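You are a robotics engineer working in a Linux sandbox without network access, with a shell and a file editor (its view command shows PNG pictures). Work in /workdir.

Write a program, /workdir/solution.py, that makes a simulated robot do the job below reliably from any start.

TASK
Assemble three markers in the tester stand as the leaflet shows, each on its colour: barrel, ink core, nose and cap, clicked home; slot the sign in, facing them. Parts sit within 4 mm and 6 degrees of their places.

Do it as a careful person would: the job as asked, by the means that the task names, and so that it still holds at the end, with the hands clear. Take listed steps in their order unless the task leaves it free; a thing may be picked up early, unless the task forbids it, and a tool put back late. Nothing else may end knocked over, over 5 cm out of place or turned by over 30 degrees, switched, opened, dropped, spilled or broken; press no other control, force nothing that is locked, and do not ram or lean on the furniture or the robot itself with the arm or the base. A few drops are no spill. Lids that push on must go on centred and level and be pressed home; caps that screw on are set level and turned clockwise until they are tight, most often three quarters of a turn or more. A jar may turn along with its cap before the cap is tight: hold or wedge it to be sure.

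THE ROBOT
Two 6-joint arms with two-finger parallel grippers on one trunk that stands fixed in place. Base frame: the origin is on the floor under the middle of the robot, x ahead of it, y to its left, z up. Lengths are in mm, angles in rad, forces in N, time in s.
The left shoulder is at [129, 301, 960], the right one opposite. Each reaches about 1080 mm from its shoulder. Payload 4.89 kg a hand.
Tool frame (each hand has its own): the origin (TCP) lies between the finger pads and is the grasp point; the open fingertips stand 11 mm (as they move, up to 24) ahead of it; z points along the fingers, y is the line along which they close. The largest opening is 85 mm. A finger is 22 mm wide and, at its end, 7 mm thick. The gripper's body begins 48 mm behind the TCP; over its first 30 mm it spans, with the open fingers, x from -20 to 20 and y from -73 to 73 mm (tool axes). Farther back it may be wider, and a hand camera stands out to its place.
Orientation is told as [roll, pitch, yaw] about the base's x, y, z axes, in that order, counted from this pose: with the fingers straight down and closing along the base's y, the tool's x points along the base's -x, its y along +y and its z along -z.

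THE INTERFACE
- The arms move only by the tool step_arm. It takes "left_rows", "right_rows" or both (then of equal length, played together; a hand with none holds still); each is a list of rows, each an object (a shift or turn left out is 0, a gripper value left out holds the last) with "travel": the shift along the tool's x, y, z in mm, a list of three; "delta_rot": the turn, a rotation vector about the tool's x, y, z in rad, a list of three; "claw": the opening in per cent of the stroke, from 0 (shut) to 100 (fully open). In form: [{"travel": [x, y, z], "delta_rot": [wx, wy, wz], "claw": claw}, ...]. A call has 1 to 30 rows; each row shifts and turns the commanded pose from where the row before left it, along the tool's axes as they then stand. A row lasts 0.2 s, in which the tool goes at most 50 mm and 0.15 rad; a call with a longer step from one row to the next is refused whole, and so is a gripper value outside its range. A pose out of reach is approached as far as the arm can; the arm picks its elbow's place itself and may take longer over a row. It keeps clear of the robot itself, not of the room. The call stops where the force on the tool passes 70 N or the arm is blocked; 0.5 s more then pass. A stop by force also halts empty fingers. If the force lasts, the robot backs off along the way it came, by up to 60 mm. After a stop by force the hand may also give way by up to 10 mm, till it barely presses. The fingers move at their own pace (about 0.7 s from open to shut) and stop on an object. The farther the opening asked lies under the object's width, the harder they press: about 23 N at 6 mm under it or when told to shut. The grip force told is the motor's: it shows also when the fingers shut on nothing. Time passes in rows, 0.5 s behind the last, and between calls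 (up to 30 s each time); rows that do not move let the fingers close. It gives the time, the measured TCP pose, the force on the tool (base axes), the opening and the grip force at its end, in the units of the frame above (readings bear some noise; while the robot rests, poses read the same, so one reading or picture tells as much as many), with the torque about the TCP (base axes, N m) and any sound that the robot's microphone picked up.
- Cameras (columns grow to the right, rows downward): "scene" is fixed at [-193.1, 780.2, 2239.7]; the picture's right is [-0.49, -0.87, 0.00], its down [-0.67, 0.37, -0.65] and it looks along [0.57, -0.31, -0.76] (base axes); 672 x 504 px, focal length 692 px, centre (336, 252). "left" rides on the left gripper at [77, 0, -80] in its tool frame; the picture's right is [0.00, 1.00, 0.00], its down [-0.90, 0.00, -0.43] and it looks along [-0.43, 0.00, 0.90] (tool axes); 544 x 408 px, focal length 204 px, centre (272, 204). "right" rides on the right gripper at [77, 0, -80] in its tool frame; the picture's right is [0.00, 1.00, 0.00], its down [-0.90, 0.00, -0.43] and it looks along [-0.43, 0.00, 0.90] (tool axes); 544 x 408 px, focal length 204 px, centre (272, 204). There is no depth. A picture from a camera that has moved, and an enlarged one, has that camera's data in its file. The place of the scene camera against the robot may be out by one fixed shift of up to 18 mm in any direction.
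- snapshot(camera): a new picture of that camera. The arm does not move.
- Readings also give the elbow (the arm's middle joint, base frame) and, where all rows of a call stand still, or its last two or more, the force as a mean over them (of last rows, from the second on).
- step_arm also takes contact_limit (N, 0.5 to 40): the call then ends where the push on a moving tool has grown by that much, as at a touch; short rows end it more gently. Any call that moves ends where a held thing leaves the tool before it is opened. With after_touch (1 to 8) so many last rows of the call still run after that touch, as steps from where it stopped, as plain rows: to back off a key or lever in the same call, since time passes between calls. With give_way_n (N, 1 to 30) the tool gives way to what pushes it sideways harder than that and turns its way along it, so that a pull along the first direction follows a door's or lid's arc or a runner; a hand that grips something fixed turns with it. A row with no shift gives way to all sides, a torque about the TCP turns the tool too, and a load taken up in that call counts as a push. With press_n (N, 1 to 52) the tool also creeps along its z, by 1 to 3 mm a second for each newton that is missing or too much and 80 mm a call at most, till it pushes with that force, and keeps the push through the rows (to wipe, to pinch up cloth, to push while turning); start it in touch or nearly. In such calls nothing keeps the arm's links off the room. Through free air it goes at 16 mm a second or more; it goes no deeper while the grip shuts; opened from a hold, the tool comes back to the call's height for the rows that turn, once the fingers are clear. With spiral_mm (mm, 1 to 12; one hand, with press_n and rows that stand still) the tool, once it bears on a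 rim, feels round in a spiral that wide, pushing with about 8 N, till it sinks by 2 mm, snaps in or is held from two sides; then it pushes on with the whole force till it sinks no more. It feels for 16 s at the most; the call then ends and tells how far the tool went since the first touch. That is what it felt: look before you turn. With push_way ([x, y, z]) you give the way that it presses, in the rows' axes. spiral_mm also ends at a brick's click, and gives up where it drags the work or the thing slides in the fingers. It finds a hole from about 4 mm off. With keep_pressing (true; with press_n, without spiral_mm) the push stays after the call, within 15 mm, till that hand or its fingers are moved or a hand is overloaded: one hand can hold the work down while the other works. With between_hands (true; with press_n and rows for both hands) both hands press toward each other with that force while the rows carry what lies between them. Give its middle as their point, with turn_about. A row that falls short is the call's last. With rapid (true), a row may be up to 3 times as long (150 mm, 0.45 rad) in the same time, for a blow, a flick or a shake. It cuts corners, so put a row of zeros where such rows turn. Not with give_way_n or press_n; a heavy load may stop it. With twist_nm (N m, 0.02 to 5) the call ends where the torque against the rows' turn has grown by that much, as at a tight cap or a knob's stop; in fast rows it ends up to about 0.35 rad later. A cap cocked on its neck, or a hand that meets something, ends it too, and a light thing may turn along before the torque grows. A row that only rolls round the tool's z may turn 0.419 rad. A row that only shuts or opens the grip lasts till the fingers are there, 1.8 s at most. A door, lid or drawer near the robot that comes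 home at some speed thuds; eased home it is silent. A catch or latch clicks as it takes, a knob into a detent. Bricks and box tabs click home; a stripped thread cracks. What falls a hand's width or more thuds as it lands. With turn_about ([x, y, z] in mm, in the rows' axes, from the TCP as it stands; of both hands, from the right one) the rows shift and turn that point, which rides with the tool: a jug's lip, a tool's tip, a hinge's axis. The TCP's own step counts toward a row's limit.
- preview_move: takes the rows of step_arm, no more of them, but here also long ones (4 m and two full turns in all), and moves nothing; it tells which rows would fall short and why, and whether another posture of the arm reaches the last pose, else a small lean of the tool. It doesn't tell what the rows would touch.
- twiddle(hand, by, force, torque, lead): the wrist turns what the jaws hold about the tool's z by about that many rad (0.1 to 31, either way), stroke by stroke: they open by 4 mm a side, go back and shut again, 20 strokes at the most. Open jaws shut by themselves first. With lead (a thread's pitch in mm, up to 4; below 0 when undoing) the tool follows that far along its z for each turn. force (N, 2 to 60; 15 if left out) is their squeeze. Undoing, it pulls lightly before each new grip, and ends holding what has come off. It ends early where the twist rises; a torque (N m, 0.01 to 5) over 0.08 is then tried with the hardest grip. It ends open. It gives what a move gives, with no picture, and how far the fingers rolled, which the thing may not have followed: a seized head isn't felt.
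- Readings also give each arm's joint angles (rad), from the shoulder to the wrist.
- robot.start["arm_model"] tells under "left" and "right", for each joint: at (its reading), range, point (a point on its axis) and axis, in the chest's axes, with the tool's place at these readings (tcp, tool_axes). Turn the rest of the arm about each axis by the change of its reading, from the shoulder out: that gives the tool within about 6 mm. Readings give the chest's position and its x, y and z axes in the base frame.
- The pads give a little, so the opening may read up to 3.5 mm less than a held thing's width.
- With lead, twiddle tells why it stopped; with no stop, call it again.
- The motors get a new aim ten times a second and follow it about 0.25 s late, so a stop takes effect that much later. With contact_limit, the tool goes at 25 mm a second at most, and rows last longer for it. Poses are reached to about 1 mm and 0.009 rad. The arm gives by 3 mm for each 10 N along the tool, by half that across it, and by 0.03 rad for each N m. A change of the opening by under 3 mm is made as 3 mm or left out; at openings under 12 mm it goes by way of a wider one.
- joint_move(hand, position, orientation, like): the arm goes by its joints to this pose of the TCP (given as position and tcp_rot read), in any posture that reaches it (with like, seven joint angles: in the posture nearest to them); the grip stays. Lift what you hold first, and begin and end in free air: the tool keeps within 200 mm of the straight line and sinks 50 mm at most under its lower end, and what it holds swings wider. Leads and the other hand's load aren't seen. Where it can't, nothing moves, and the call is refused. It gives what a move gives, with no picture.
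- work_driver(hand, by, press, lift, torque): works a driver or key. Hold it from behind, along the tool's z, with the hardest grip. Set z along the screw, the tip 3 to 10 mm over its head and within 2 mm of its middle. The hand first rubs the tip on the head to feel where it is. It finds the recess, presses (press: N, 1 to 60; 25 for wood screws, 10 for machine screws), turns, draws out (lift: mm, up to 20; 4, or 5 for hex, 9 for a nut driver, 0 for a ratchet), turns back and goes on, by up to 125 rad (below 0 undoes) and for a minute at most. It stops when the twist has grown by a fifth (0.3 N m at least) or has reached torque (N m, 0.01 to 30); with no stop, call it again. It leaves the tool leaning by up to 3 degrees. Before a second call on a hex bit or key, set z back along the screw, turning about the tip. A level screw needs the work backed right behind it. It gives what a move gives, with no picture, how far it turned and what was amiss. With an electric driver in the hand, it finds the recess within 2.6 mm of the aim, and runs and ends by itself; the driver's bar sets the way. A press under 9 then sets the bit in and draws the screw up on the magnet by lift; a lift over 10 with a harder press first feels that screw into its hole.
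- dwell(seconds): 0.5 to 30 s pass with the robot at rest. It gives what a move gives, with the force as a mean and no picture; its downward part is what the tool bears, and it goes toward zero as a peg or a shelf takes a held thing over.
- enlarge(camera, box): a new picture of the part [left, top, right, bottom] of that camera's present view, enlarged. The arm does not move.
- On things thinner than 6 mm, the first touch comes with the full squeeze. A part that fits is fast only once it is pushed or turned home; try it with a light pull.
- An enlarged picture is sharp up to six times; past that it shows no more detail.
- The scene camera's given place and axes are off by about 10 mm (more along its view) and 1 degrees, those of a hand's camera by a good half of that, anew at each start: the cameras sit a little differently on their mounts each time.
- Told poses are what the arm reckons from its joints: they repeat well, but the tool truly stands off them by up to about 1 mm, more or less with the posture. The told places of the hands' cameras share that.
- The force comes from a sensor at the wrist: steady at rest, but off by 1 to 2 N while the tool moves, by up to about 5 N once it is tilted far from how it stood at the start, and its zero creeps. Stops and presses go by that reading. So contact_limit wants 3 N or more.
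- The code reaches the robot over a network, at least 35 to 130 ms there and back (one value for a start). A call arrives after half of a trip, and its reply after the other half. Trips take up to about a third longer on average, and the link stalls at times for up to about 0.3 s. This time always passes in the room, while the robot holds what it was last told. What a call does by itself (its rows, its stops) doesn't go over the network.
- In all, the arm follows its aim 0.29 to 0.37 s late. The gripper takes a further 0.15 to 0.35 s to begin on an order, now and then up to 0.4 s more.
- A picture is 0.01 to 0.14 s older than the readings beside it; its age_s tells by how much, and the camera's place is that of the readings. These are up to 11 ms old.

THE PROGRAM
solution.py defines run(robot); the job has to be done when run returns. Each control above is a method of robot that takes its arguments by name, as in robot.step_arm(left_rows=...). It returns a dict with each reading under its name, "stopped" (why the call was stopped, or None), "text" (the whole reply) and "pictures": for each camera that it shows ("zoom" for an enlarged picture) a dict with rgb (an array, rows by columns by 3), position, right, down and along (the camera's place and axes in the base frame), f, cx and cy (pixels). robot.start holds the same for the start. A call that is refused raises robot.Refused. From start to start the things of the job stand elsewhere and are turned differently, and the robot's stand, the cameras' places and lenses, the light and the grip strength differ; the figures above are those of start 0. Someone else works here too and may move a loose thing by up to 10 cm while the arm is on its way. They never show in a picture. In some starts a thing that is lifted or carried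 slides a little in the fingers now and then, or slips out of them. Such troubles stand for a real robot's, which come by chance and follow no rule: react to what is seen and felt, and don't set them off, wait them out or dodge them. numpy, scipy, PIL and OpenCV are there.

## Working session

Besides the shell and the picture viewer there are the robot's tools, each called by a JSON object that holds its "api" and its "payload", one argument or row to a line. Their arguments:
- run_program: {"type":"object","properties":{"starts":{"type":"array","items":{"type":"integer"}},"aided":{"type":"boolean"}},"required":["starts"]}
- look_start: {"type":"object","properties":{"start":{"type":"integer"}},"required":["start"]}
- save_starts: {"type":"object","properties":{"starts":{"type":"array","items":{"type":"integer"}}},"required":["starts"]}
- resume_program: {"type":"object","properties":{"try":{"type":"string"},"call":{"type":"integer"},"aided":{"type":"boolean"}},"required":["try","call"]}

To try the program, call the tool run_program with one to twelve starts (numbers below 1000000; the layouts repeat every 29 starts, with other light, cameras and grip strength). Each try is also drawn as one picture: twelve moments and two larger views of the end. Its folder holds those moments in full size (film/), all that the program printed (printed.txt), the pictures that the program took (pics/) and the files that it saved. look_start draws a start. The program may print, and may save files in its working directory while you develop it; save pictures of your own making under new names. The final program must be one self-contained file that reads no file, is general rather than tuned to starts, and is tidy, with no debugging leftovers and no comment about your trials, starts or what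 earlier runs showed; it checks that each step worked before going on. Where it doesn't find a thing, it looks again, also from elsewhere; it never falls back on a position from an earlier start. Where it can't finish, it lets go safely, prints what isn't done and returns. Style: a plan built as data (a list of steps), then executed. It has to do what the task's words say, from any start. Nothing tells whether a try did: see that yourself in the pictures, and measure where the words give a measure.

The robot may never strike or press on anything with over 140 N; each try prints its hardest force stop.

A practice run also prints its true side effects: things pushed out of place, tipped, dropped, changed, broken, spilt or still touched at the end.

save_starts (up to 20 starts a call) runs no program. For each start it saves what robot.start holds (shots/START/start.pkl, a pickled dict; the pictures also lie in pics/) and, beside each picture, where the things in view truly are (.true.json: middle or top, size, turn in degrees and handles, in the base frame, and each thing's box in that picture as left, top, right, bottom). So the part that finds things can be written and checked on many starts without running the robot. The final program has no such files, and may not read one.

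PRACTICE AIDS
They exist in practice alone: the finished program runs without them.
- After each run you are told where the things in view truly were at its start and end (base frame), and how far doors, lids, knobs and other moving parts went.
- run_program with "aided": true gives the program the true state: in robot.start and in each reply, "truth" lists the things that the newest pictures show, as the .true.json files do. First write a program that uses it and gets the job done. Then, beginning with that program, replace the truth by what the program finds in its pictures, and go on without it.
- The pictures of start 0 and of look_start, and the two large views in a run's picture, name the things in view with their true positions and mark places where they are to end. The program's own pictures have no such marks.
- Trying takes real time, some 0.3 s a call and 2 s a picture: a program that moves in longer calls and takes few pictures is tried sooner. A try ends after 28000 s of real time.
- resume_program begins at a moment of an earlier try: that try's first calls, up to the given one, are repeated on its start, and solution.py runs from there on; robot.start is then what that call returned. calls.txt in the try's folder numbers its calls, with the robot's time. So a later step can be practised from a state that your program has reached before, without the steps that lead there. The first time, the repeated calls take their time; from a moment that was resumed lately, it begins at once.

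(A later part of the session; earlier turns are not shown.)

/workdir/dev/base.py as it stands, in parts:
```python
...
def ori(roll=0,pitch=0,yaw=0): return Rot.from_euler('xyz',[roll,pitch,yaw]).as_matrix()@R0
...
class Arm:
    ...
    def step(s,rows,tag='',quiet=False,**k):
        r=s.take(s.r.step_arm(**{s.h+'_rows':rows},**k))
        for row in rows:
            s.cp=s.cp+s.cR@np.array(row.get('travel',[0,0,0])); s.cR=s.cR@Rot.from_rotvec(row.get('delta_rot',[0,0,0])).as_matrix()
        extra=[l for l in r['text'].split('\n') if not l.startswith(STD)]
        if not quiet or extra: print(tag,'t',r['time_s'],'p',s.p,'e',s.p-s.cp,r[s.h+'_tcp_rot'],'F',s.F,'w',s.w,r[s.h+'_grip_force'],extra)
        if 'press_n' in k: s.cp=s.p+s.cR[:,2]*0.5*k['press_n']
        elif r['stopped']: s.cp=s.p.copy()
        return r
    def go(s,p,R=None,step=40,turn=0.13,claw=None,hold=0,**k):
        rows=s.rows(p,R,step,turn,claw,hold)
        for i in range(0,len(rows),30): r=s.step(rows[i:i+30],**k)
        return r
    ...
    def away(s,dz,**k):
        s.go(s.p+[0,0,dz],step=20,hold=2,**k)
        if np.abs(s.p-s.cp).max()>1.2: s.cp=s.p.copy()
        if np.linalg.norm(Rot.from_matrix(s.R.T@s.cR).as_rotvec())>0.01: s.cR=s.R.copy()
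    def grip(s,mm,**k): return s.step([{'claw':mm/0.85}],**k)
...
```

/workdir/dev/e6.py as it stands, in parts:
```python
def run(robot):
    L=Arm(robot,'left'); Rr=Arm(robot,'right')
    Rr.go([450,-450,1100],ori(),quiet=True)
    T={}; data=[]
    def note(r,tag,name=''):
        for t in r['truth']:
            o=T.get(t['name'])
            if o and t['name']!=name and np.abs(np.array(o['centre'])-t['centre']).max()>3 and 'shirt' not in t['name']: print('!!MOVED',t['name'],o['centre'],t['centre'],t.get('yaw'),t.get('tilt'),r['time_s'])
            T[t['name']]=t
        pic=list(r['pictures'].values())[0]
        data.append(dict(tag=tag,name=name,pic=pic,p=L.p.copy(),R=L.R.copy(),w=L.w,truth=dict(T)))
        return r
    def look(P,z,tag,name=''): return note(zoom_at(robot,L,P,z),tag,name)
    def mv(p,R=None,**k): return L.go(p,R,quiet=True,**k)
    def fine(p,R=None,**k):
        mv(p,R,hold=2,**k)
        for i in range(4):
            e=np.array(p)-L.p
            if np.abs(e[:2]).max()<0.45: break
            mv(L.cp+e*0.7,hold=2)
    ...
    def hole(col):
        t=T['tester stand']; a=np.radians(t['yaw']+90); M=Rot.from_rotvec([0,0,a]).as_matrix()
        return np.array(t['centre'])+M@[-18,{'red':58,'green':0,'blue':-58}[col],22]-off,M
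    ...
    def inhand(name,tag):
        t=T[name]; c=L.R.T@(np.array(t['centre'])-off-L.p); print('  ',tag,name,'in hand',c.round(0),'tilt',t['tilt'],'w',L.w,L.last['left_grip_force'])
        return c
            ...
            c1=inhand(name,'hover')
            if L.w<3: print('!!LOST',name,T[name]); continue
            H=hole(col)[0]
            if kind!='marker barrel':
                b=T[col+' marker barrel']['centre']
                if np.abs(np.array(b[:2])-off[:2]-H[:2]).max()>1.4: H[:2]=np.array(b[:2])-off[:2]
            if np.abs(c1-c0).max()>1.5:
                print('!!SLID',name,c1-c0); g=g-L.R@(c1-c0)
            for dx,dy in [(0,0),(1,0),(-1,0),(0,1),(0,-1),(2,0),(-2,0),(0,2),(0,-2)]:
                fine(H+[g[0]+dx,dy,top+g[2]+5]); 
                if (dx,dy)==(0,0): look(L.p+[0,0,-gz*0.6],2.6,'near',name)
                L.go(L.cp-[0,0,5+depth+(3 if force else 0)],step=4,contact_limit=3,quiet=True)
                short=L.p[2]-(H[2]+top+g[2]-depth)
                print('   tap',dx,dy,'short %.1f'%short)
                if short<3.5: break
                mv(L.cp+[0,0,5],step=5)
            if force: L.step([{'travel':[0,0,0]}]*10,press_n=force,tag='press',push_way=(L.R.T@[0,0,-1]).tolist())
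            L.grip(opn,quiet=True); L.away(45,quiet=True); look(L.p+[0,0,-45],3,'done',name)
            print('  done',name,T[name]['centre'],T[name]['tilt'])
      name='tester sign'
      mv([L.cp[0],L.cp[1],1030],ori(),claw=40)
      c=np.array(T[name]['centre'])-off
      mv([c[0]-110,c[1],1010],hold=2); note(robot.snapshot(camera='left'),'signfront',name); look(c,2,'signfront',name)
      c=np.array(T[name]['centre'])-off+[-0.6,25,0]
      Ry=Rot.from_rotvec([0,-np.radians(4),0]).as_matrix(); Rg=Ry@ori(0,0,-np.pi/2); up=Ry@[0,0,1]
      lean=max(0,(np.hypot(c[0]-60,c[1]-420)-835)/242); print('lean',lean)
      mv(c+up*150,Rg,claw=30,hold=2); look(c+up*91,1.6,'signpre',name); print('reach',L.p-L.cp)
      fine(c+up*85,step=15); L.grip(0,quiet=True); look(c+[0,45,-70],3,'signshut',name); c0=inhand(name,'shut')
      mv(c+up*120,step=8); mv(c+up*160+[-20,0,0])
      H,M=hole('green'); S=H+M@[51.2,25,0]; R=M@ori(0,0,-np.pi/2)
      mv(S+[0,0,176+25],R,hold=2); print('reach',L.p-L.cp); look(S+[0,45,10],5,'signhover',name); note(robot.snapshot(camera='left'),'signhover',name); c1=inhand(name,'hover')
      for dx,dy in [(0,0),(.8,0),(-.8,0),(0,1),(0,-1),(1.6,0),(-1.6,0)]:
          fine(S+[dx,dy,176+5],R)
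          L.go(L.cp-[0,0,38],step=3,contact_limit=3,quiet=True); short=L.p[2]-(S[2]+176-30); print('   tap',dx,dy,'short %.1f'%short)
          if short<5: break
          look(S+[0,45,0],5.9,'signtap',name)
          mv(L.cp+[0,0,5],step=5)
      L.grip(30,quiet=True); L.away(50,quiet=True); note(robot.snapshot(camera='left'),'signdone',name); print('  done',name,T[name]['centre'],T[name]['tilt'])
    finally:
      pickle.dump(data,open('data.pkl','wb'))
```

{"api": "run_program", "payload": {
  "starts": [1,5,8],
  "aided": true
}}

```text
start 1: the program ran to its end; ended at 488 s after 358 calls; force stops 0; side effects: none; picture: runs/010_start1/film.png
truly, at the start (base frame, mm): red marker barrel middle [820.0, 550.0, 796.0], turned -90.0 degrees; red ink core middle [745.0, 630.0, 800.0], turned -90.0 degrees; green marker barrel middle [670.0, 550.0, 796.0], turned -90.0 degrees; green ink core middle [820.0, 630.0, 800.0], turned -90.0 degrees; blue marker barrel middle [745.0, 550.0, 796.0], turned -90.0 degrees; blue ink core middle [670.0, 630.0, 800.0], turned -90.0 degrees; tester sign middle [896.0, 577.0, 844.0], turned -90.0 degrees; red marker nose middle [820.0, 150.0, 783.0], turned -90.0 degrees; red jumbo cap middle [670.0, 70.0, 782.0], turned -90.0 degrees; green marker nose middle [745.0, 150.0, 783.0], turned -90.0 degrees; green jumbo cap middle [820.0, 70.0, 782.0], turned -90.0 degrees; blue marker nose middle [670.0, 150.0, 783.0], turned -90.0 degrees; blue jumbo cap middle [745.0, 70.0, 782.0], turned -90.0 degrees
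truly, at the end (base frame, mm): red marker barrel middle [844.0, 408.0, 806.0], turned -90.0 degrees; green marker barrel middle [844.0, 350.0, 806.0], turned -90.0 degrees; blue marker barrel middle [844.0, 292.0, 806.0], turned -90.0 degrees; tester sign middle [895.0, 350.0, 854.0], turned -90.0 degrees; red marker nose middle [844.0, 408.0, 863.0], turned -90.0 degrees; red jumbo cap middle [844.0, 408.0, 876.0], turned -90.0 degrees; green marker nose middle [844.0, 350.0, 863.0], turned -90.0 degrees; green jumbo cap middle [844.0, 350.0, 876.0], turned -90.0 degrees; blue marker nose middle [844.0, 292.0, 863.0], turned -90.0 degrees; blue jumbo cap middle [844.0, 292.0, 876.0], turned -90.0 degrees; tester stand middle [863.0, 350.0, 771.0], turned -90.0 degrees; marker kit board middle [785.0, 350.0, 757.0], turned -90.0 degrees; leaflet middle [1101.0, 57.0, 873.0], turned -109.0 degrees; yellow school t-shirt middle [1104.0, 681.0, 772.0], its own corners (two of the hem, then the upper outer ends) [[1189.0, 695.0, 742.0], [1112.0, 677.0, 741.0], [1056.0, 779.0, 741.0], [1161.0, 607.0, 741.0]], the middle of its top edge [1014.0, 708.0, 742.0], 20% lying open
   tap 0 0 short 1.8
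  done green ink core [845.0, 350.0, 814.0] 0
   shut blue ink core in hand [-0. -0. 53.] tilt 0 w 12.5 35.8
   hover blue ink core in hand [-0.  0. 54.] tilt 0 w 12.5 35.9
   tap 0 0 short 0.9
  done blue ink core [845.0, 292.0, 814.0] 0
   shut red marker nose in hand [-0. -0.  5.] tilt 0 w 21.1 35.8
   hover red marker nose in hand [-1.  0.  5.] tilt 0 w 21.1 36.2
   tap 0 0 short 0.2
press t 268.2 p [844.8 408.5 866.2] e [ 1.1 -0.2 -2.9] [0.0, -0.01, 0.002] F [-0.9  0.5 21.2] w 21.1 35.6 ['heard: snap']
  done red marker nose [844.0, 408.0, 863.0] 0
   shut green marker nose in hand [-0. -0.  5.] tilt 0 w 21.1 36.5
   hover green marker nose in hand [-0. -0.  4.] tilt 0 w 21.1 35.9
   tap 0 0 short 6.9
   tap 1 0 short 6.9
   tap -1 0 short 0.1
press t 314.7 p [843.7 350.5 865.1] e [ 1.1 -0.5 -3.7] [0.002, -0.016, 0.0] F [-0.3  0.3 20.6] w 21.1 35.5 ['heard: snap']
  done green marker nose [844.0, 350.0, 863.0] 0
   shut blue marker nose in hand [-0.  0.  4.] tilt 0 w 21.1 35.3
   hover blue marker nose in hand [-1. -0.  5.] tilt 0 w 21.1 36.1
   tap 0 0 short 0.5
press t 356.5 p [844.6 292.2 866.5] e [ 0.8  0.1 -2.4] [0.0, -0.014, 0.002] F [-1.   1.4 20.7] w 21.1 35.1 ['heard: snap']
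  done blue marker nose [844.0, 292.0, 863.0] 0
   shut red jumbo cap in hand [ 0.  0. 19.] tilt 0 w 22.4 36.5
   hover red jumbo cap in hand [-0. -0. 20.] tilt 0 w 22.4 36.0
   tap 0 0 short 0.3
press t 388.8 p [845.8 408.8 894.7] e [ 1.5  0.6 -2. ] [0.0, -0.009, 0.002] F [-0.5 -0.2 18.9] w 22.4 35.3 ['heard: snap']
  done red jumbo cap [844.0, 408.0, 876.0] 0
   shut green jumbo cap in hand [ 0. -0. 19.] tilt 0 w 22.4 35.7
   hover green jumbo cap in hand [-0.  0. 20.] tilt 0 w 22.4 35.6
   tap 0 0 short 0.2
press t 422.3 p [845.2 350.8 894.6] e [ 1.6  0.2 -1.9] [0.0, -0.01, 0.0] F [-1.  -0.4 18.1] w 22.4 35.5 ['heard: snap']
  done green jumbo cap [844.0, 350.0, 876.0] 0
   shut blue jumbo cap in hand [ 0.  0. 20.] tilt 0 w 22.4 35.9
   hover blue jumbo cap in hand [-1.  0. 20.] tilt 0 w 22.4 36.0
   tap 0 0 short 0.5
press t 454.5 p [845.1 293.1 894.9] e [ 0.7  0.3 -2.3] [-0.002, -0.008, 0.0] F [-0.4 -0.2 18.9] w 22.4 36.5 ['heard: snap']
  done blue jumbo cap [844.0, 292.0, 876.0] 0
lean 0.07886024214421133
reach [-0.78  0.02 -0.23]
   shut tester sign in hand [-24.  -1.  85.] tilt 5 w 2.9 31.0
reach [-0.64  0.02 -0.  ]
   hover tester sign in hand [-24.  -1.  86.] tilt 0 w 2.9 30.6
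   tap 0 0 short 0.5
  done tester sign [895.0, 350.0, 854.0] 1

start 5: the program ran to its end; ended at 452 s after 364 calls; force stops 0; side effects: tester sign is still touched; picture: runs/010_start5/film.png
truly, at the start (base frame, mm): red marker barrel middle [870.0, 450.0, 796.0], turned -90.0 degrees; red ink core middle [795.0, 530.0, 800.0], turned -90.0 degrees; green marker barrel middle [720.0, 450.0, 796.0], turned -90.0 degrees; green ink core middle [870.0, 530.0, 800.0], turned -90.0 degrees; blue marker barrel middle [795.0, 450.0, 796.0], turned -90.0 degrees; blue ink core middle [720.0, 530.0, 800.0], turned -90.0 degrees; tester sign middle [946.0, 477.0, 844.0], turned -90.0 degrees; red marker nose middle [870.0, 50.0, 783.0], turned -90.0 degrees; red jumbo cap middle [720.0, -30.0, 782.0], turned -90.0 degrees; green marker nose middle [795.0, 50.0, 783.0], turned -90.0 degrees; green jumbo cap middle [870.0, -30.0, 782.0], turned -90.0 degrees; blue marker nose middle [720.0, 50.0, 783.0], turned -90.0 degrees; blue jumbo cap middle [795.0, -30.0, 782.0], turned -90.0 degrees; marker kit board middle [835.0, 250.0, 757.0], turned -90.0 degrees
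truly, at the end (base frame, mm): red marker barrel middle [894.0, 308.0, 806.0], turned -90.0 degrees; green marker barrel middle [895.0, 250.0, 806.0], turned -90.0 degrees; blue marker barrel middle [894.0, 192.0, 806.0], turned -90.0 degrees; tester sign middle [939.0, 248.0, 883.0], turned -90.0 degrees; red marker nose middle [894.0, 308.0, 863.0], turned -90.0 degrees; red jumbo cap middle [894.0, 308.0, 876.0], turned -90.0 degrees; green marker nose middle [895.0, 250.0, 863.0], turned -90.0 degrees; green jumbo cap middle [895.0, 250.0, 876.0], turned -90.0 degrees; blue marker nose middle [894.0, 192.0, 863.0], turned -90.0 degrees; blue jumbo cap middle [894.0, 192.0, 876.0], turned -90.0 degrees; tester stand middle [913.0, 250.0, 771.0], turned -90.0 degrees; marker kit board middle [835.0, 250.0, 757.0], turned -90.0 degrees; leaflet middle [1195.0, -10.0, 873.0], turned -102.0 degrees; yellow school t-shirt middle [1154.0, 581.0, 772.0], its own corners (two of the hem, then the upper outer ends) [[1239.0, 595.0, 742.0], [1162.0, 577.0, 741.0], [1106.0, 679.0, 741.0], [1211.0, 507.0, 741.0]], the middle of its top edge [1064.0, 608.0, 742.0], 20% lying open
jumbo cap [894.0, 308.0, 876.0] 0
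   shut green jumbo cap in hand [ 5. -0. 18.] tilt 0 w 22.4 22.9
   hover green jumbo cap in hand [ 5. -0. 18.] tilt 0 w 22.4 22.5
   tap 0 0 short 0.1
press t 352.5 p [896.1 250.5 894.3] e [ 0.3  0.1 -1.7] [-0.001, -0.246, -0.004] F [-0.8 -0.1 20.2] w 22.4 22.6 ['heard: snap']
  done green jumbo cap [895.0, 250.0, 876.0] 0
   shut blue jumbo cap in hand [ 0. -0. 19.] tilt 0 w 22.4 22.5
   hover blue jumbo cap in hand [-0.  0. 19.] tilt 0 w 22.4 22.9
   tap 0 0 short 0.1
press t 378.4 p [896.8 192.4 890.8] e [ 1.2  0.1 -4.9] [0.002, -0.008, -0.002] F [ 1.2 -0.2 17.7] w 22.4 23.1 ['heard: snap']
  done blue jumbo cap [894.0, 192.0, 876.0] 0
lean 0.224612870750372
reach [-0.98  0.5  -0.73]
   shut tester sign in hand [-24.   0.  85.] tilt 4 w 2.9 17.8
 t 402.7 p [938.  320.6 994.3] e [-8.34 45.3   0.3 ] [0.016, -0.003, -1.571] F [ 0.7 -0.8 -0.4] w 2.9 17.9 ['left hand out of reach, approached as far as the arm can: row 5 (row 5: joint 3 at its end']
reach [-8.34 45.3   0.3 ]
   hover tester sign in hand [-23.  -0.  84.] tilt 1 w 2.9 17.9
 t 406.2 p [942.3 289.2 974.1] e [-12.5   55.48   0.87] [0.024, 0.0, -1.569] F [0.5 0.2 0.3] w 2.9 18.0 ['left hand out of reach, approached as far as the arm can: row 1 (row 1: joint 3 at its end']
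 t 408.6 p [942.7 280.  973.3] e [-17.47  59.3   -0.35] [0.028, 0.0, -1.569] F [ 0.1  0.5 -0.4] w 2.9 17.6 ['left hand out of reach, approached as far as the arm can: row 1 (row 1: joint 3 at its end']
   tap 0 0 short 29.8
 t 411.7 p [943.8 278.1 973.8] e [-3.34  2.8  -0.2 ] [0.033, -0.002, -1.569] F [ 0.4 -0.4 -0.3] w 2.9 17.9 ['left hand out of reach, approached as far as the arm can: row 1 (row 1: joint 3 at its end']
 t 413.9 p [944.2 276.1 973.3] e [-7.34  3.32 -1.33] [0.035, -0.002, -1.569] F [0.5 0.8 0.1] w 2.9 18.0 ['left hand out of reach, approached as far as the arm can: row 1 (row 1: joint 3 at its end']
   tap 0.8 0 short 30.0
   tap -0.8 0 short 29.8
   tap 0 1 short 29.8
   tap 0 -1 short 29.9
 t 438.7 p [946.  275.7 972.8] e [-3.3   0.68 -2.04] [0.044, -0.002, -1.569] F [ 0.7 -0.3 -0.6] w 2.9 17.6 ['left hand out of reach, approached as far as the arm can: row 1 (row 1: joint 3 at its end']
   tap 1.6 0 short 29.6
   tap -1.6 0 short 29.9
 t 451.8 p [942.  275.8 989.3] e [ -2.6   0.2 -34.8] [0.047, -0.002, -1.569] F [ 0.5 -0.2  0.9] w 30.0 0.0 ['left hand out of reach, approached as far as the arm can: row 2 (row 2: joint 3 at its end']
  done tester sign [939.0, 248.0, 883.0] 7

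start 8: the program ran to its end; ended at 480 s after 368 calls; force stops 0; side effects: none; picture: runs/010_start8/film.png
truly, at the start (base frame, mm): red marker barrel middle [820.0, 500.0, 796.0], turned -90.0 degrees; red ink core middle [745.0, 580.0, 800.0], turned -90.0 degrees; green marker barrel middle [670.0, 500.0, 796.0], turned -90.0 degrees; green ink core middle [820.0, 580.0, 800.0], turned -90.0 degrees; blue marker barrel middle [745.0, 500.0, 796.0], turned -90.0 degrees; blue ink core middle [670.0, 580.0, 800.0], turned -90.0 degrees; tester sign middle [896.0, 527.0, 844.0], turned -90.0 degrees; red marker nose middle [820.0, 100.0, 783.0], turned -90.0 degrees; red jumbo cap middle [670.0, 20.0, 782.0], turned -90.0 degrees; green marker nose middle [745.0, 100.0, 783.0], turned -90.0 degrees; green jumbo cap middle [820.0, 20.0, 782.0], turned -90.0 degrees; blue marker nose middle [670.0, 100.0, 783.0], turned -90.0 degrees; blue jumbo cap middle [745.0, 20.0, 782.0], turned -90.0 degrees
truly, at the end (base frame, mm): red marker barrel middle [845.0, 358.0, 806.0], turned -90.0 degrees; green marker barrel middle [845.0, 300.0, 806.0], turned -90.0 degrees; blue marker barrel middle [845.0, 242.0, 806.0], turned -90.0 degrees; tester sign middle [898.0, 300.0, 854.0], turned -90.0 degrees; red marker nose middle [845.0, 358.0, 863.0], turned -90.0 degrees; red jumbo cap middle [845.0, 358.0, 876.0], turned -90.0 degrees; green marker nose middle [845.0, 300.0, 863.0], turned -90.0 degrees; green jumbo cap middle [845.0, 300.0, 876.0], turned -90.0 degrees; blue marker nose middle [845.0, 242.0, 863.0], turned -90.0 degrees; blue jumbo cap middle [845.0, 242.0, 876.0], turned -90.0 degrees; tester stand middle [863.0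, 300.0, 771.0], turned -90.0 degrees; marker kit board middle [785.0, 300.0, 757.0], turned -90.0 degrees; leaflet middle [1121.0, 50.0, 873.0], turned -80.0 degrees; yellow school t-shirt middle [1104.0, 631.0, 772.0], its own corners (two of the hem, then the upper outer ends) [[1189.0, 645.0, 742.0], [1112.0, 627.0, 741.0], [1056.0, 729.0, 741.0], [1161.0, 557.0, 741.0]], the middle of its top edge [1014.0, 658.0, 742.0], 20% lying open
n hand [ 0. -0. 54.] tilt 0 w 12.2 44.8
   hover blue ink core in hand [-0.  1. 54.] tilt 0 w 12.2 44.8
   tap 0 0 short 2.2
  done blue ink core [845.0, 242.0, 814.0] 0
   shut red marker nose in hand [-0.  0.  5.] tilt 0 w 21.2 44.5
   hover red marker nose in hand [-0.  0.  5.] tilt 0 w 21.2 44.9
   tap 0 0 short 0.1
press t 257.2 p [844.8 358.5 867.6] e [ 0.7 -0.6 -1.9] [0.002, -0.007, -0.002] F [-1.9 -0.1 20.2] w 21.2 44.5 ['heard: snap']
  done red marker nose [844.0, 358.0, 863.0] 0
   shut green marker nose in hand [-0.  1.  6.] tilt 0 w 21.2 45.1
   hover green marker nose in hand [ 0. -0.  6.] tilt 0 w 21.2 45.4
   tap 0 0 short 0.1
press t 288.8 p [845.4 300.7 868. ] e [ 0.6 -0.2 -1.6] [0.0, -0.005, -0.002] F [-2.2 -0.8 22.2] w 21.2 45.0 ['heard: snap']
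  done green marker nose [844.0, 300.0, 863.0] 0
   shut blue marker nose in hand [-0.  0.  5.] tilt 0 w 21.2 45.0
   hover blue marker nose in hand [-0.  0.  4.] tilt 0 w 21.2 44.9
   tap 0 0 short 0.3
press t 321.6 p [845.1 242.1 866.9] e [ 0.8 -0.4 -2. ] [0.0, -0.009, -0.002] F [-1.8  0.8 23.1] w 21.2 44.8 ['heard: snap']
  done blue marker nose [845.0, 242.0, 863.0] 0
   shut red jumbo cap in hand [-0.  1. 19.] tilt 0 w 22.3 44.2
   hover red jumbo cap in hand [-1.  0. 18.] tilt 0 w 22.3 45.0
   tap 0 0 short 0.0
press t 356.2 p [844.9 358.4 894.4] e [ 0.6  0.1 -1.6] [0.002, -0.002, -0.002] F [-2.1 -0.1 18.8] w 22.3 44.3 ['heard: snap']
  done red jumbo cap [845.0, 358.0, 876.0] 0
   shut green jumbo cap in hand [-0.  1. 19.] tilt 0 w 22.3 44.6
   hover green jumbo cap in hand [-0.  1. 19.] tilt 0 w 22.3 44.5
   tap 0 0 short 0.2
press t 389.3 p [844.9 300.2 894.5] e [ 0.1 -0.2 -1.6] [0.002, -0.003, -0.002] F [-1.3  0.1 19.1] w 22.3 45.1 ['heard: snap']
  done green jumbo cap [845.0, 300.0, 876.0] 0
   shut blue jumbo cap in hand [-0.  1. 19.] tilt 0 w 22.3 44.8
   hover blue jumbo cap in hand [-0.  0. 20.] tilt 0 w 22.3 45.0
   tap 0 0 short 0.2
press t 420.5 p [844.6 241.9 894.6] e [ 0.  -0.5 -1.7] [0.003, -0.007, -0.002] F [-1.2  0.5 19.9] w 22.3 44.9 ['heard: snap']
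  done blue jumbo cap [845.0, 242.0, 876.0] 0
lean 0.042892453469502836
reach [ 0.36  0.3  -1.03]
   shut tester sign in hand [-24.  -0.  85.] tilt 4 w 2.9 39.7
reach [-0.4  0.3 -0.9]
   hover tester sign in hand [-24.  -0.  85.] tilt 0 w 2.9 39.9
   tap 0 0 short 30.2
   tap 0.8 0 short 30.3
   tap -0.8 0 short 30.3
   tap 0 1 short 30.3
   tap 0 -1 short 30.3
   tap 1.6 0 short 0.4
  done tester sign [898.0, 300.0, 854.0] 2
```

```bash
cd /workdir; for d in $(ls -d runs/* | tail -3); do echo $d; cat $d/printed.txt | grep -v "in hand\|tap 0 0 short [-01]\.\|tap 0 0 short -0" | cut -c1-170 | head -50; done
```

```text
runs/010_start1
   tap 0 0 short 27.7
   tap 1 0 short 28.2
   tap -1 0 short 0.2
  done red marker barrel [844.0, 408.0, 806.0] 0
   tap 0 0 short 27.4
   tap 1 0 short 27.6
   tap -1 0 short 0.0
  done green marker barrel [844.0, 350.0, 806.0] 0
  done blue marker barrel [845.0, 292.0, 806.0] 0
  done red ink core [845.0, 408.0, 814.0] 0
  done green ink core [845.0, 350.0, 814.0] 0
  done blue ink core [845.0, 292.0, 814.0] 0
press t 268.2 p [844.8 408.5 866.2] e [ 1.1 -0.2 -2.9] [0.0, -0.01, 0.002] F [-0.9  0.5 21.2] w 21.1 35.6 ['heard: snap']
  done red marker nose [844.0, 408.0, 863.0] 0
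   tap 0 0 short 6.9
   tap 1 0 short 6.9
   tap -1 0 short 0.1
press t 314.7 p [843.7 350.5 865.1] e [ 1.1 -0.5 -3.7] [0.002, -0.016, 0.0] F [-0.3  0.3 20.6] w 21.1 35.5 ['heard: snap']
  done green marker nose [844.0, 350.0, 863.0] 0
press t 356.5 p [844.6 292.2 866.5] e [ 0.8  0.1 -2.4] [0.0, -0.014, 0.002] F [-1.   1.4 20.7] w 21.1 35.1 ['heard: snap']
  done blue marker nose [844.0, 292.0, 863.0] 0
press t 388.8 p [845.8 408.8 894.7] e [ 1.5  0.6 -2. ] [0.0, -0.009, 0.002] F [-0.5 -0.2 18.9] w 22.4 35.3 ['heard: snap']
  done red jumbo cap [844.0, 408.0, 876.0] 0
press t 422.3 p [845.2 350.8 894.6] e [ 1.6  0.2 -1.9] [0.0, -0.01, 0.0] F [-1.  -0.4 18.1] w 22.4 35.5 ['heard: snap']
  done green jumbo cap [844.0, 350.0, 876.0] 0
press t 454.5 p [845.1 293.1 894.9] e [ 0.7  0.3 -2.3] [-0.002, -0.008, 0.0] F [-0.4 -0.2 18.9] w 22.4 36.5 ['heard: snap']
  done blue jumbo cap [844.0, 292.0, 876.0] 0
lean 0.07886024214421133
reach [-0.78  0.02 -0.23]
reach [-0.64  0.02 -0.  ]
  done tester sign [895.0, 350.0, 854.0] 1
runs/010_start5
  done red marker barrel [895.0, 308.0, 806.0] 0
  done green marker barrel [894.0, 249.0, 806.0] 0
  done blue marker barrel [895.0, 192.0, 806.0] 0
  done red ink core [895.0, 308.0, 814.0] 0
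  done green ink core [895.0, 250.0, 814.0] 0
  done blue ink core [895.0, 192.0, 814.0] 0
press t 239.3 p [895.8 308.5 863. ] e [ 0.9  0.1 -5.7] [0.0, -0.08, 0.002] F [-1.4  0.8 20.8] w 21.2 22.3 ['heard: snap']
  done red marker nose [894.0, 308.0, 863.0] 0
press t 271.0 p [896.3 250.  863. ] e [ 0.7 -0.4 -6.4] [0.002, -0.007, 0.004] F [ 0.2 -0.5 20.5] w 21.2 23.0 ['heard: snap']
  done green marker nose [894.0, 250.0, 863.0] 0
press t 294.7 p [896.8 192.1 863.1] e [ 0.9 -0.5 -6.7] [0.0, -0.009, 0.003] F [-0.9  1.2 19.9] w 21.2 22.9 ['heard: snap']
  done blue marker nose [894.0, 192.0, 863.0] 0
press t 325.5 p [895.  307.8 892.1] e [ 1.   0.  -3.6] [-0.002, -0.01, 0.003] F [ 0.3  0.  17.8] w 22.4 22.7 ['heard: snap']
  done red jumbo cap [894.0, 308.0, 876.0] 0
press t 352.5 p [896.1 250.5 894.3] e [ 0.3  0.1 -1.7] [-0.001, -0.246, -0.004] F [-0.8 -0.1 20.2] w 22.4 22.6 ['heard: snap']
  done green jumbo cap [895.0, 250.0, 876.0] 0
press t 378.4 p [896.8 192.4 890.8] e [ 1.2  0.1 -4.9] [0.002, -0.008, -0.002] F [ 1.2 -0.2 17.7] w 22.4 23.1 ['heard: snap']
  done blue jumbo cap [894.0, 192.0, 876.0] 0
lean 0.224612870750372
reach [-0.98  0.5  -0.73]
 t 402.7 p [938.  320.6 994.3] e [-8.34 45.3   0.3 ] [0.016, -0.003, -1.571] F [ 0.7 -0.8 -0.4] w 2.9 17.9 ['left hand out of reach, approached as far as the arm can: row
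reach [-8.34 45.3   0.3 ]
 t 406.2 p [942.3 289.2 974.1] e [-12.5   55.48   0.87] [0.024, 0.0, -1.569] F [0.5 0.2 0.3] w 2.9 18.0 ['left hand out of reach, approached as far as the arm can: row 1 
 t 408.6 p [942.7 280.  973.3] e [-17.47  59.3   -0.35] [0.028, 0.0, -1.569] F [ 0.1  0.5 -0.4] w 2.9 17.6 ['left hand out of reach, approached as far as the arm can: row
   tap 0 0 short 29.8
 t 411.7 p [943.8 278.1 973.8] e [-3.34  2.8  -0.2 ] [0.033, -0.002, -1.569] F [ 0.4 -0.4 -0.3] w 2.9 17.9 ['left hand out of reach, approached as far as the arm can: row
 t 413.9 p [944.2 276.1 973.3] e [-7.34  3.32 -1.33] [0.035, -0.002, -1.569] F [0.5 0.8 0.1] w 2.9 18.0 ['left hand out of reach, approached as far as the arm can: row 1 
   tap 0.8 0 short 30.0
   tap -0.8 0 short 29.8
   tap 0 1 short 29.8
   tap 0 -1 short 29.9
 t 438.7 p [946.  275.7 972.8] e [-3.3   0.68 -2.04] [0.044, -0.002, -1.569] F [ 0.7 -0.3 -0.6] w 2.9 17.6 ['left hand out of reach, approached as far as the arm can: row
   tap 1.6 0 short 29.6
   tap -1.6 0 short 29.9
 t 451.8 p [942.  275.8 989.3] e [ -2.6   0.2 -34.8] [0.047, -0.002, -1.569] F [ 0.5 -0.2  0.9] w 30.0 0.0 ['left hand out of reach, approached as far as the arm can: row
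  done tester sign [939.0, 248.0, 883.0] 7
runs/010_start8
   tap 0 0 short 27.3
   tap 1 0 short 28.7
   tap -1 0 short 0.0
  done red marker barrel [844.0, 358.0, 806.0] 0
  done green marker barrel [845.0, 300.0, 806.0] 0
   tap 0 0 short 23.5
   tap 1 0 short 27.9
   tap -1 0 short -0.2
  done blue marker barrel [844.0, 242.0, 806.0] 0
  done red ink core [846.0, 358.0, 814.0] 0
  done green ink core [845.0, 300.0, 814.0] 0
   tap 0 0 short 2.2
  done blue ink core [845.0, 242.0, 814.0] 0
press t 257.2 p [844.8 358.5 867.6] e [ 0.7 -0.6 -1.9] [0.002, -0.007, -0.002] F [-1.9 -0.1 20.2] w 21.2 44.5 ['heard: snap']
  done red marker nose [844.0, 358.0, 863.0] 0
press t 288.8 p [845.4 300.7 868. ] e [ 0.6 -0.2 -1.6] [0.0, -0.005, -0.002] F [-2.2 -0.8 22.2] w 21.2 45.0 ['heard: snap']
  done green marker nose [844.0, 300.0, 863.0] 0
press t 321.6 p [845.1 242.1 866.9] e [ 0.8 -0.4 -2. ] [0.0, -0.009, -0.002] F [-1.8  0.8 23.1] w 21.2 44.8 ['heard: snap']
  done blue marker nose [845.0, 242.0, 863.0] 0
press t 356.2 p [844.9 358.4 894.4] e [ 0.6  0.1 -1.6] [0.002, -0.002, -0.002] F [-2.1 -0.1 18.8] w 22.3 44.3 ['heard: snap']
  done red jumbo cap [845.0, 358.0, 876.0] 0
press t 389.3 p [844.9 300.2 894.5] e [ 0.1 -0.2 -1.6] [0.002, -0.003, -0.002] F [-1.3  0.1 19.1] w 22.3 45.1 ['heard: snap']
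  done green jumbo cap [845.0, 300.0, 876.0] 0
press t 420.5 p [844.6 241.9 894.6] e [ 0.  -0.5 -1.7] [0.003, -0.007, -0.002] F [-1.2  0.5 19.9] w 22.3 44.9 ['heard: snap']
  done blue jumbo cap [845.0, 242.0, 876.0] 0
lean 0.042892453469502836
reach [ 0.36  0.3  -1.03]
reach [-0.4  0.3 -0.9]
   tap 0 0 short 30.2
   tap 0.8 0 short 30.3
   tap -0.8 0 short 30.3
   tap 0 1 short 30.3
   tap 0 -1 short 30.3
   tap 1.6 0 short 0.4
  done tester sign [898.0, 300.0, 854.0] 2
```

```bash
cd /workdir; python3 - <<'EOF'
s=open('dev/e6.py').read()
a=s.index("            for dx,dy in [(0,0),(1,0)"); b=s.index("            if force: L.step")
s=s[:a]+"""            dx,dy=rng.normal(0,0.7,2)
            fine(H+[g[0]+dx,dy,top+g[2]+4]); look(L.p+[0,0,-gz*0.6],2.6,'near',name)
            L.go(L.cp-[0,0,4+depth+(3 if force else 0)],step=4,contact_limit=5,quiet=True)
            short=L.p[2]-(H[2]+top+g[2]-depth)
            print('   tap %.1f %.1f'%(dx,dy),'short %.1f'%short,L.F)
            if short>3.5:
                look(L.p+[0,0,-gz*0.6],2.6,'stuck',name)
                if 'core' in name: L.go(L.cp+[0,0,1],quiet=True)
                L.step([{'travel':[0,0,0]}]*2,press_n=8,spiral_mm=3,tag='SPIRAL',push_way=(L.R.T@[0,0,-1]).tolist())
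                print('   after spiral short %.1f'%(L.p[2]-(H[2]+top+g[2]-depth)))
"""+s[b:]
a=s.index("      c=np.array(T[name]['centre'])-off+[-0.6,25,0]"); b=s.index("      L.grip(30,quiet=True); L.away(50")
s=s[:a]+"""      c=np.array(T[name]['centre'])-off+[-0.6,0,0]
      Ry=Rot.from_rotvec([0,-np.radians(4),0]).as_matrix(); Rt=ori(0,-0.7,-np.pi/2); Rg=Ry@Rt; up=Ry@[0,0,1]
      c=c+[0,52,0]+up*72
      mv(L.cp+[0,0,20]); mv(c-Rg[:,2]*70,Rg,claw=30,hold=2); look(c,1.6,'signpre',name); note(robot.snapshot(camera='left'),'signpre',name); print('reach',L.p-L.cp,L.last['left_joint angles'])
      fine(c,step=15); L.grip(0,quiet=True); note(robot.snapshot(camera='left'),'signshut',name); c0=inhand(name,'shut')
      mv(c+up*35,step=8); mv(c+up*60+[-20,0,0])
      H,M=hole('green'); S=H+M@[51.2,52,0]; R=M@Rt
      mv(S+[0,0,163+18],R,hold=2); print('reach',L.p-L.cp,L.last['left_joint angles']); look(S+[0,18,10],5,'signhover',name); note(robot.snapshot(camera='left'),'signhover',name); c1=inhand(name,'hover')
      if np.abs(c1-c0).max()>1.9: print('!!SLID',name,c1-c0)
      for dx,dy in [(0,0),(.8,0),(-.8,0),(0,1),(0,-1),(1.6,0),(-1.6,0)]:
          fine(S+[dx,dy,163+5],R); look(S+[0,18,0],5.9,'signnear',name)
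          L.go(L.cp-[0,0,38],step=3,contact_limit=4,quiet=True); short=L.p[2]-(S[2]+163-30); print('   signtap',dx,dy,'short %.1f'%short)
          if short<5: break
          look(S+[0,18,0],5.9,'signtap',name)
          mv(L.cp+[0,0,5],step=5)
      L.grip(30,quiet=True); mv(L.cp-R[:,2]*50,hold=2); note(robot.snapshot(camera='left'),'signdone',name); print('  done',name,T[name]['centre'],T[name]['tilt'])
"""+s[s.index("    finally:"):]
s=s.replace("    T={}; data=[]","    import sys; sys.stdout=open('log.txt','w',buffering=1); rng=np.random.default_rng(int(L.p[0]*10))\n    T={}; data=[]")
open('dev/e7.py','w').write(s)
EOF
sed -i -e 's/if not quiet or extra:/extra=[l[:200] for l in extra if "changed by as much" not in l]\n        if not quiet or extra:/' dev/base.py; cat dev/base.py dev/e7.py > solution.py
```

```text
(no output)
```

{"api": "run_program", "payload": {
  "starts": [7,2,4,6,9,10],
  "aided": true
}}

```text
start 7: the program ran to its end; ended at 496 s after 399 calls; force stops 0; side effects: none; picture: runs/011_start7/film.png
truly, at the start (base frame, mm): red marker barrel middle [870.0, 450.0, 796.0], turned -90.0 degrees; red ink core middle [795.0, 530.0, 800.0], turned -90.0 degrees; green marker barrel middle [720.0, 450.0, 796.0], turned -90.0 degrees; green ink core middle [870.0, 530.0, 800.0], turned -90.0 degrees; blue marker barrel middle [795.0, 450.0, 796.0], turned -90.0 degrees; blue ink core middle [720.0, 530.0, 800.0], turned -90.0 degrees; tester sign middle [946.0, 477.0, 844.0], turned -90.0 degrees; red marker nose middle [870.0, 50.0, 783.0], turned -90.0 degrees; red jumbo cap middle [720.0, -30.0, 782.0], turned -90.0 degrees; green marker nose middle [795.0, 50.0, 783.0], turned -90.0 degrees; green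 jumbo cap middle [870.0, -30.0, 782.0], turned -90.0 degrees; blue marker nose middle [720.0, 50.0, 783.0], turned -90.0 degrees; blue jumbo cap middle [795.0, -30.0, 782.0], turned -90.0 degrees
truly, at the end (base frame, mm): red marker barrel middle [893.0, 307.0, 806.0], turned -89.0 degrees; green marker barrel middle [894.0, 249.0, 806.0], turned -87.0 degrees; blue marker barrel middle [895.0, 191.0, 806.0], turned -89.0 degrees; tester sign middle [1082.0, 275.0, 746.0], turned -72.0 degrees; red marker nose middle [893.0, 307.0, 863.0], turned -89.0 degrees; red jumbo cap middle [893.0, 307.0, 876.0], turned -90.0 degrees; green marker nose middle [894.0, 249.0, 863.0], turned -90.0 degrees; green jumbo cap middle [894.0, 249.0, 876.0], turned -90.0 degrees; blue marker nose middle [895.0, 191.0, 863.0], turned -90.0 degrees; blue jumbo cap middle [895.0, 191.0, 876.0], turned -90.0 degrees; tester stand middle [913.0, 249.0, 771.0], turned -89.0 degrees; marker kit board middle [835.0, 250.0, 757.0], turned -90.0 degrees; yellow school t-shirt middle [1154.0, 581.0, 772.0], its own corners (two of the hem, then the upper outer ends) [[1239.0, 595.0, 742.0], [1162.0, 577.0, 741.0], [1106.0, 679.0, 741.0], [1211.0, 507.0, 741.0]], the middle of its top edge [1064.0, 608.0, 742.0], 20% lying open; leaflet middle [1166.0, -15.0, 873.0], turned -75.0 degrees

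start 2: the program ran to its end; ended at 446 s after 345 calls; force stops 0; side effects: none; picture: runs/011_start2/film.png
truly, at the start (base frame, mm): red marker barrel middle [870.0, 500.0, 796.0], turned -90.0 degrees; red ink core middle [795.0, 580.0, 800.0], turned -90.0 degrees; green marker barrel middle [720.0, 500.0, 796.0], turned -90.0 degrees; green ink core middle [870.0, 580.0, 800.0], turned -90.0 degrees; blue marker barrel middle [795.0, 500.0, 796.0], turned -90.0 degrees; blue ink core middle [720.0, 580.0, 800.0], turned -90.0 degrees; tester sign middle [946.0, 527.0, 844.0], turned -90.0 degrees; red marker nose middle [870.0, 100.0, 783.0], turned -90.0 degrees; red jumbo cap middle [720.0, 20.0, 782.0], turned -90.0 degrees; green marker nose middle [795.0, 100.0, 783.0], turned -90.0 degrees; green jumbo cap middle [870.0, 20.0, 782.0], turned -90.0 degrees; blue marker nose middle [720.0, 100.0, 783.0], turned -90.0 degrees; blue jumbo cap middle [795.0, 20.0, 782.0], turned -90.0 degrees
truly, at the end (base frame, mm): red marker barrel middle [895.0, 358.0, 806.0], turned -90.0 degrees; green marker barrel middle [894.0, 301.0, 806.0], turned -90.0 degrees; blue marker barrel middle [895.0, 242.0, 806.0], turned -90.0 degrees; tester sign middle [958.0, 525.0, 844.0], turned -90.0 degrees; red marker nose middle [895.0, 358.0, 863.0], turned -90.0 degrees; red jumbo cap middle [895.0, 358.0, 876.0], turned -90.0 degrees; green marker nose middle [894.0, 301.0, 863.0], turned -90.0 degrees; green jumbo cap middle [894.0, 301.0, 876.0], turned -90.0 degrees; blue marker nose middle [895.0, 242.0, 863.0], turned -90.0 degrees; blue jumbo cap middle [895.0, 242.0, 876.0], turned -90.0 degrees; tester stand middle [913.0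, 300.0, 771.0], turned -90.0 degrees; marker kit board middle [835.0, 300.0, 757.0], turned -90.0 degrees; yellow school t-shirt middle [1154.0, 631.0, 772.0], its own corners (two of the hem, then the upper outer ends) [[1239.0, 645.0, 742.0], [1162.0, 627.0, 741.0], [1106.0, 729.0, 741.0], [1211.0, 557.0, 741.0]], the middle of its top edge [1064.0, 658.0, 742.0], 20% lying open; leaflet middle [1115.0, 18.0, 873.0], turned -95.0 degrees

start 4: the program crashed; ended at 121 s after 86 calls; force stops 0; side effects: none; picture: runs/011_start4/film.png
truly, at the start (base frame, mm): red marker barrel middle [820.0, 450.0, 796.0], turned -90.0 degrees; red ink core middle [745.0, 530.0, 800.0], turned -90.0 degrees; green marker barrel middle [670.0, 450.0, 796.0], turned -90.0 degrees; green ink core middle [820.0, 530.0, 800.0], turned -90.0 degrees; blue marker barrel middle [745.0, 450.0, 796.0], turned -90.0 degrees; blue ink core middle [670.0, 530.0, 800.0], turned -90.0 degrees; tester sign middle [896.0, 477.0, 844.0], turned -90.0 degrees; red marker nose middle [820.0, 50.0, 783.0], turned -90.0 degrees; red jumbo cap middle [670.0, -30.0, 782.0], turned -90.0 degrees; green marker nose middle [745.0, 50.0, 783.0], turned -90.0 degrees; green jumbo cap middle [820.0, -30.0, 782.0], turned -90.0 degrees; blue marker nose middle [670.0, 50.0, 783.0], turned -90.0 degrees; blue jumbo cap middle [745.0, -30.0, 782.0], turned -90.0 degrees
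truly, at the end (base frame, mm): red marker barrel middle [842.0, 304.0, 806.0], turned -90.0 degrees; red ink core middle [745.0, 530.0, 800.0], turned -90.0 degrees; green marker barrel middle [843.0, 245.0, 806.0], turned -90.0 degrees; green ink core middle [820.0, 530.0, 800.0], turned -90.0 degrees; blue marker barrel middle [844.0, 188.0, 806.0], turned -82.0 degrees; blue ink core middle [670.0, 530.0, 800.0], turned -90.0 degrees; tester sign middle [896.0, 477.0, 844.0], turned -90.0 degrees; red marker nose middle [820.0, 50.0, 783.0], turned -90.0 degrees; red jumbo cap middle [670.0, -30.0, 782.0], turned -90.0 degrees; green marker nose middle [745.0, 50.0, 783.0], turned -90.0 degrees; green jumbo cap middle [820.0, -30.0, 782.0], turned -90.0 degrees; blue marker nose middle [670.0, 50.0, 783.0], turned -90.0 degrees; blue jumbo cap middle [745.0, -30.0, 782.0], turned -90.0 degrees; tester stand middle [862.0, 246.0, 771.0], turned -89.0 degrees; marker kit board middle [785.0, 250.0, 757.0], turned -90.0 degrees; leaflet middle [1094.0, 15.0, 873.0], turned -85.0 degrees
Traceback (most recent call last):
  File "solution.py", line 143, in run
    L.grip(opn,quiet=True); L.away(45,quiet=True); look(L.p+[0,0,-45],3,'done',name)
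                                                   ~~~~^^^^^^^^^^^^^^^^^^^^^^^^^^^^^
  File "solution.py", line 77, in look
    def look(P,z,tag,name=''): return note(zoom_at(robot,L,P,z),tag,name)
                                      ~~~~^^^^^^^^^^^^^^^^^^^^^^^^^^^^^^^
  File "solution.py", line 72, in note
    if o and t['name']!=name and np.abs(np.array(o['centre'])-t['centre']).max()>3 and 'shirt' not in t['name']: print('!!MOVED',t['name'],o['centre'],t['centre'],t.get('yaw'),t.get('tilt'),r['time_s'])
                                                                                                                                                                                              ~^^^^^^^^^^
KeyError: 'time_s'

start 6: the program ran to its end; ended at 506 s after 392 calls; force stops 0; side effects: none; picture: runs/011_start6/film.png
truly, at the start (base frame, mm): red marker barrel middle [820.0, 550.0, 796.0], turned -90.0 degrees; red ink core middle [745.0, 630.0, 800.0], turned -90.0 degrees; green marker barrel middle [670.0, 550.0, 796.0], turned -90.0 degrees; green ink core middle [820.0, 630.0, 800.0], turned -90.0 degrees; blue marker barrel middle [745.0, 550.0, 796.0], turned -90.0 degrees; blue ink core middle [670.0, 630.0, 800.0], turned -90.0 degrees; tester sign middle [896.0, 577.0, 844.0], turned -90.0 degrees; red marker nose middle [820.0, 150.0, 783.0], turned -90.0 degrees; red jumbo cap middle [670.0, 70.0, 782.0], turned -90.0 degrees; green marker nose middle [745.0, 150.0, 783.0], turned -90.0 degrees; green jumbo cap middle [820.0, 70.0, 782.0], turned -90.0 degrees; blue marker nose middle [670.0, 150.0, 783.0], turned -90.0 degrees; blue jumbo cap middle [745.0, 70.0, 782.0], turned -90.0 degrees
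truly, at the end (base frame, mm): red marker barrel middle [842.0, 405.0, 806.0], turned -89.0 degrees; green marker barrel middle [842.0, 347.0, 806.0], turned -89.0 degrees; blue marker barrel middle [843.0, 289.0, 806.0], turned -91.0 degrees; tester sign middle [1011.0, 387.0, 746.0], turned -85.0 degrees; red marker nose middle [842.0, 405.0, 863.0], turned -90.0 degrees; red jumbo cap middle [842.0, 405.0, 876.0], turned -90.0 degrees; green marker nose middle [842.0, 347.0, 863.0], turned -90.0 degrees; green jumbo cap middle [842.0, 347.0, 876.0], turned -90.0 degrees; blue marker nose middle [843.0, 289.0, 863.0], turned -90.0 degrees; blue jumbo cap middle [843.0, 289.0, 876.0], turned -90.0 degrees; tester stand middle [861.0, 347.0, 771.0], turned -90.0 degrees; marker kit board middle [785.0, 350.0, 757.0], turned -90.0 degrees; yellow school t-shirt middle [1104.0, 681.0, 772.0], its own corners (two of the hem, then the upper outer ends) [[1189.0, 695.0, 742.0], [1112.0, 677.0, 741.0], [1056.0, 779.0, 741.0], [1161.0, 607.0, 741.0]], the middle of its top edge [1014.0, 708.0, 742.0], 20% lying open

start 9: the program ran to its end; ended at 456 s after 348 calls; force stops 0; side effects: none; picture: runs/011_start9/film.png
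truly, at the start (base frame, mm): red marker barrel middle [820.0, 500.0, 796.0], turned -90.0 degrees; red ink core middle [745.0, 580.0, 800.0], turned -90.0 degrees; green marker barrel middle [670.0, 500.0, 796.0], turned -90.0 degrees; green ink core middle [820.0, 580.0, 800.0], turned -90.0 degrees; blue marker barrel middle [745.0, 500.0, 796.0], turned -90.0 degrees; blue ink core middle [670.0, 580.0, 800.0], turned -90.0 degrees; tester sign middle [896.0, 527.0, 844.0], turned -90.0 degrees; red marker nose middle [820.0, 100.0, 783.0], turned -90.0 degrees; red jumbo cap middle [670.0, 20.0, 782.0], turned -90.0 degrees; green marker nose middle [745.0, 100.0, 783.0], turned -90.0 degrees; green jumbo cap middle [820.0, 20.0, 782.0], turned -90.0 degrees; blue marker nose middle [670.0, 100.0, 783.0], turned -90.0 degrees; blue jumbo cap middle [745.0, 20.0, 782.0], turned -90.0 degrees
truly, at the end (base frame, mm): red marker barrel middle [844.0, 358.0, 806.0], turned -90.0 degrees; green marker barrel middle [844.0, 300.0, 806.0], turned -90.0 degrees; blue marker barrel middle [845.0, 242.0, 806.0], turned -90.0 degrees; tester sign middle [898.0, 300.0, 854.0], turned -90.0 degrees; red marker nose middle [844.0, 358.0, 863.0], turned -90.0 degrees; red jumbo cap middle [844.0, 358.0, 876.0], turned -90.0 degrees; green marker nose middle [844.0, 300.0, 863.0], turned -90.0 degrees; green jumbo cap middle [844.0, 300.0, 876.0], turned -90.0 degrees; blue marker nose middle [845.0, 242.0, 863.0], turned -90.0 degrees; blue jumbo cap middle [845.0, 242.0, 876.0], turned -90.0 degrees; tester stand middle [863.0, 300.0, 771.0], turned -90.0 degrees; marker kit board middle [785.0, 300.0, 757.0], turned -90.0 degrees; yellow school t-shirt middle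 [1104.0, 631.0, 772.0], its own corners (two of the hem, then the upper outer ends) [[1189.0, 645.0, 742.0], [1112.0, 627.0, 741.0], [1056.0, 729.0, 741.0], [1161.0, 557.0, 741.0]], the middle of its top edge [1014.0, 658.0, 742.0], 20% lying open; leaflet middle [1124.0, 43.0, 873.0], turned -101.0 degrees

start 10: the program crashed; ended at 153 s after 99 calls; force stops 0; side effects: none; picture: runs/011_start10/film.png
truly, at the start (base frame, mm): red marker barrel middle [820.0, 450.0, 796.0], turned -90.0 degrees; red ink core middle [745.0, 530.0, 800.0], turned -90.0 degrees; green marker barrel middle [670.0, 450.0, 796.0], turned -90.0 degrees; green ink core middle [820.0, 530.0, 800.0], turned -90.0 degrees; blue marker barrel middle [745.0, 450.0, 796.0], turned -90.0 degrees; blue ink core middle [670.0, 530.0, 800.0], turned -90.0 degrees; tester sign middle [896.0, 477.0, 844.0], turned -90.0 degrees; red marker nose middle [820.0, 50.0, 783.0], turned -90.0 degrees; red jumbo cap middle [670.0, -30.0, 782.0], turned -90.0 degrees; green marker nose middle [745.0, 50.0, 783.0], turned -90.0 degrees; green jumbo cap middle [820.0, -30.0, 782.0], turned -90.0 degrees; blue marker nose middle [670.0, 50.0, 783.0], turned -90.0 degrees; blue jumbo cap middle [745.0, -30.0, 782.0], turned -90.0 degrees
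truly, at the end (base frame, mm): red marker barrel middle [842.0, 303.0, 806.0], turned -89.0 degrees; red ink core middle [745.0, 530.0, 800.0], turned -90.0 degrees; green marker barrel middle [843.0, 245.0, 806.0], turned -88.0 degrees; green ink core middle [820.0, 530.0, 800.0], turned -90.0 degrees; blue marker barrel middle [843.0, 187.0, 806.0], turned -87.0 degrees; blue ink core middle [670.0, 530.0, 800.0], turned -90.0 degrees; tester sign middle [896.0, 477.0, 844.0], turned -90.0 degrees; red marker nose middle [820.0, 50.0, 783.0], turned -90.0 degrees; red jumbo cap middle [670.0, -30.0, 782.0], turned -90.0 degrees; green marker nose middle [745.0, 50.0, 783.0], turned -90.0 degrees; green jumbo cap middle [820.0, -30.0, 782.0], turned -90.0 degrees; blue marker nose middle [670.0, 50.0, 783.0], turned -90.0 degrees; blue jumbo cap middle [745.0, -30.0, 782.0], turned -90.0 degrees; tester stand middle [862.0, 245.0, 771.0], turned -89.0 degrees; marker kit board middle [785.0, 250.0, 757.0], turned -90.0 degrees; leaflet middle [1132.0, -33.0, 873.0], turned -93.0 degrees
Traceback (most recent call last):
  File "solution.py", line 143, in run
    L.grip(opn,quiet=True); L.away(45,quiet=True); look(L.p+[0,0,-45],3,'done',name)
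                                                   ~~~~^^^^^^^^^^^^^^^^^^^^^^^^^^^^^
  File "solution.py", line 77, in look
    def look(P,z,tag,name=''): return note(zoom_at(robot,L,P,z),tag,name)
                                      ~~~~^^^^^^^^^^^^^^^^^^^^^^^^^^^^^^^
  File "solution.py", line 72, in note
    if o and t['name']!=name and np.abs(np.array(o['centre'])-t['centre']).max()>3 and 'shirt' not in t['name']: print('!!MOVED',t['name'],o['centre'],t['centre'],t.get('yaw'),t.get('tilt'),r['time_s'])
                                                                                                                                                                                              ~^^^^^^^^^^
KeyError: 'time_s'
```

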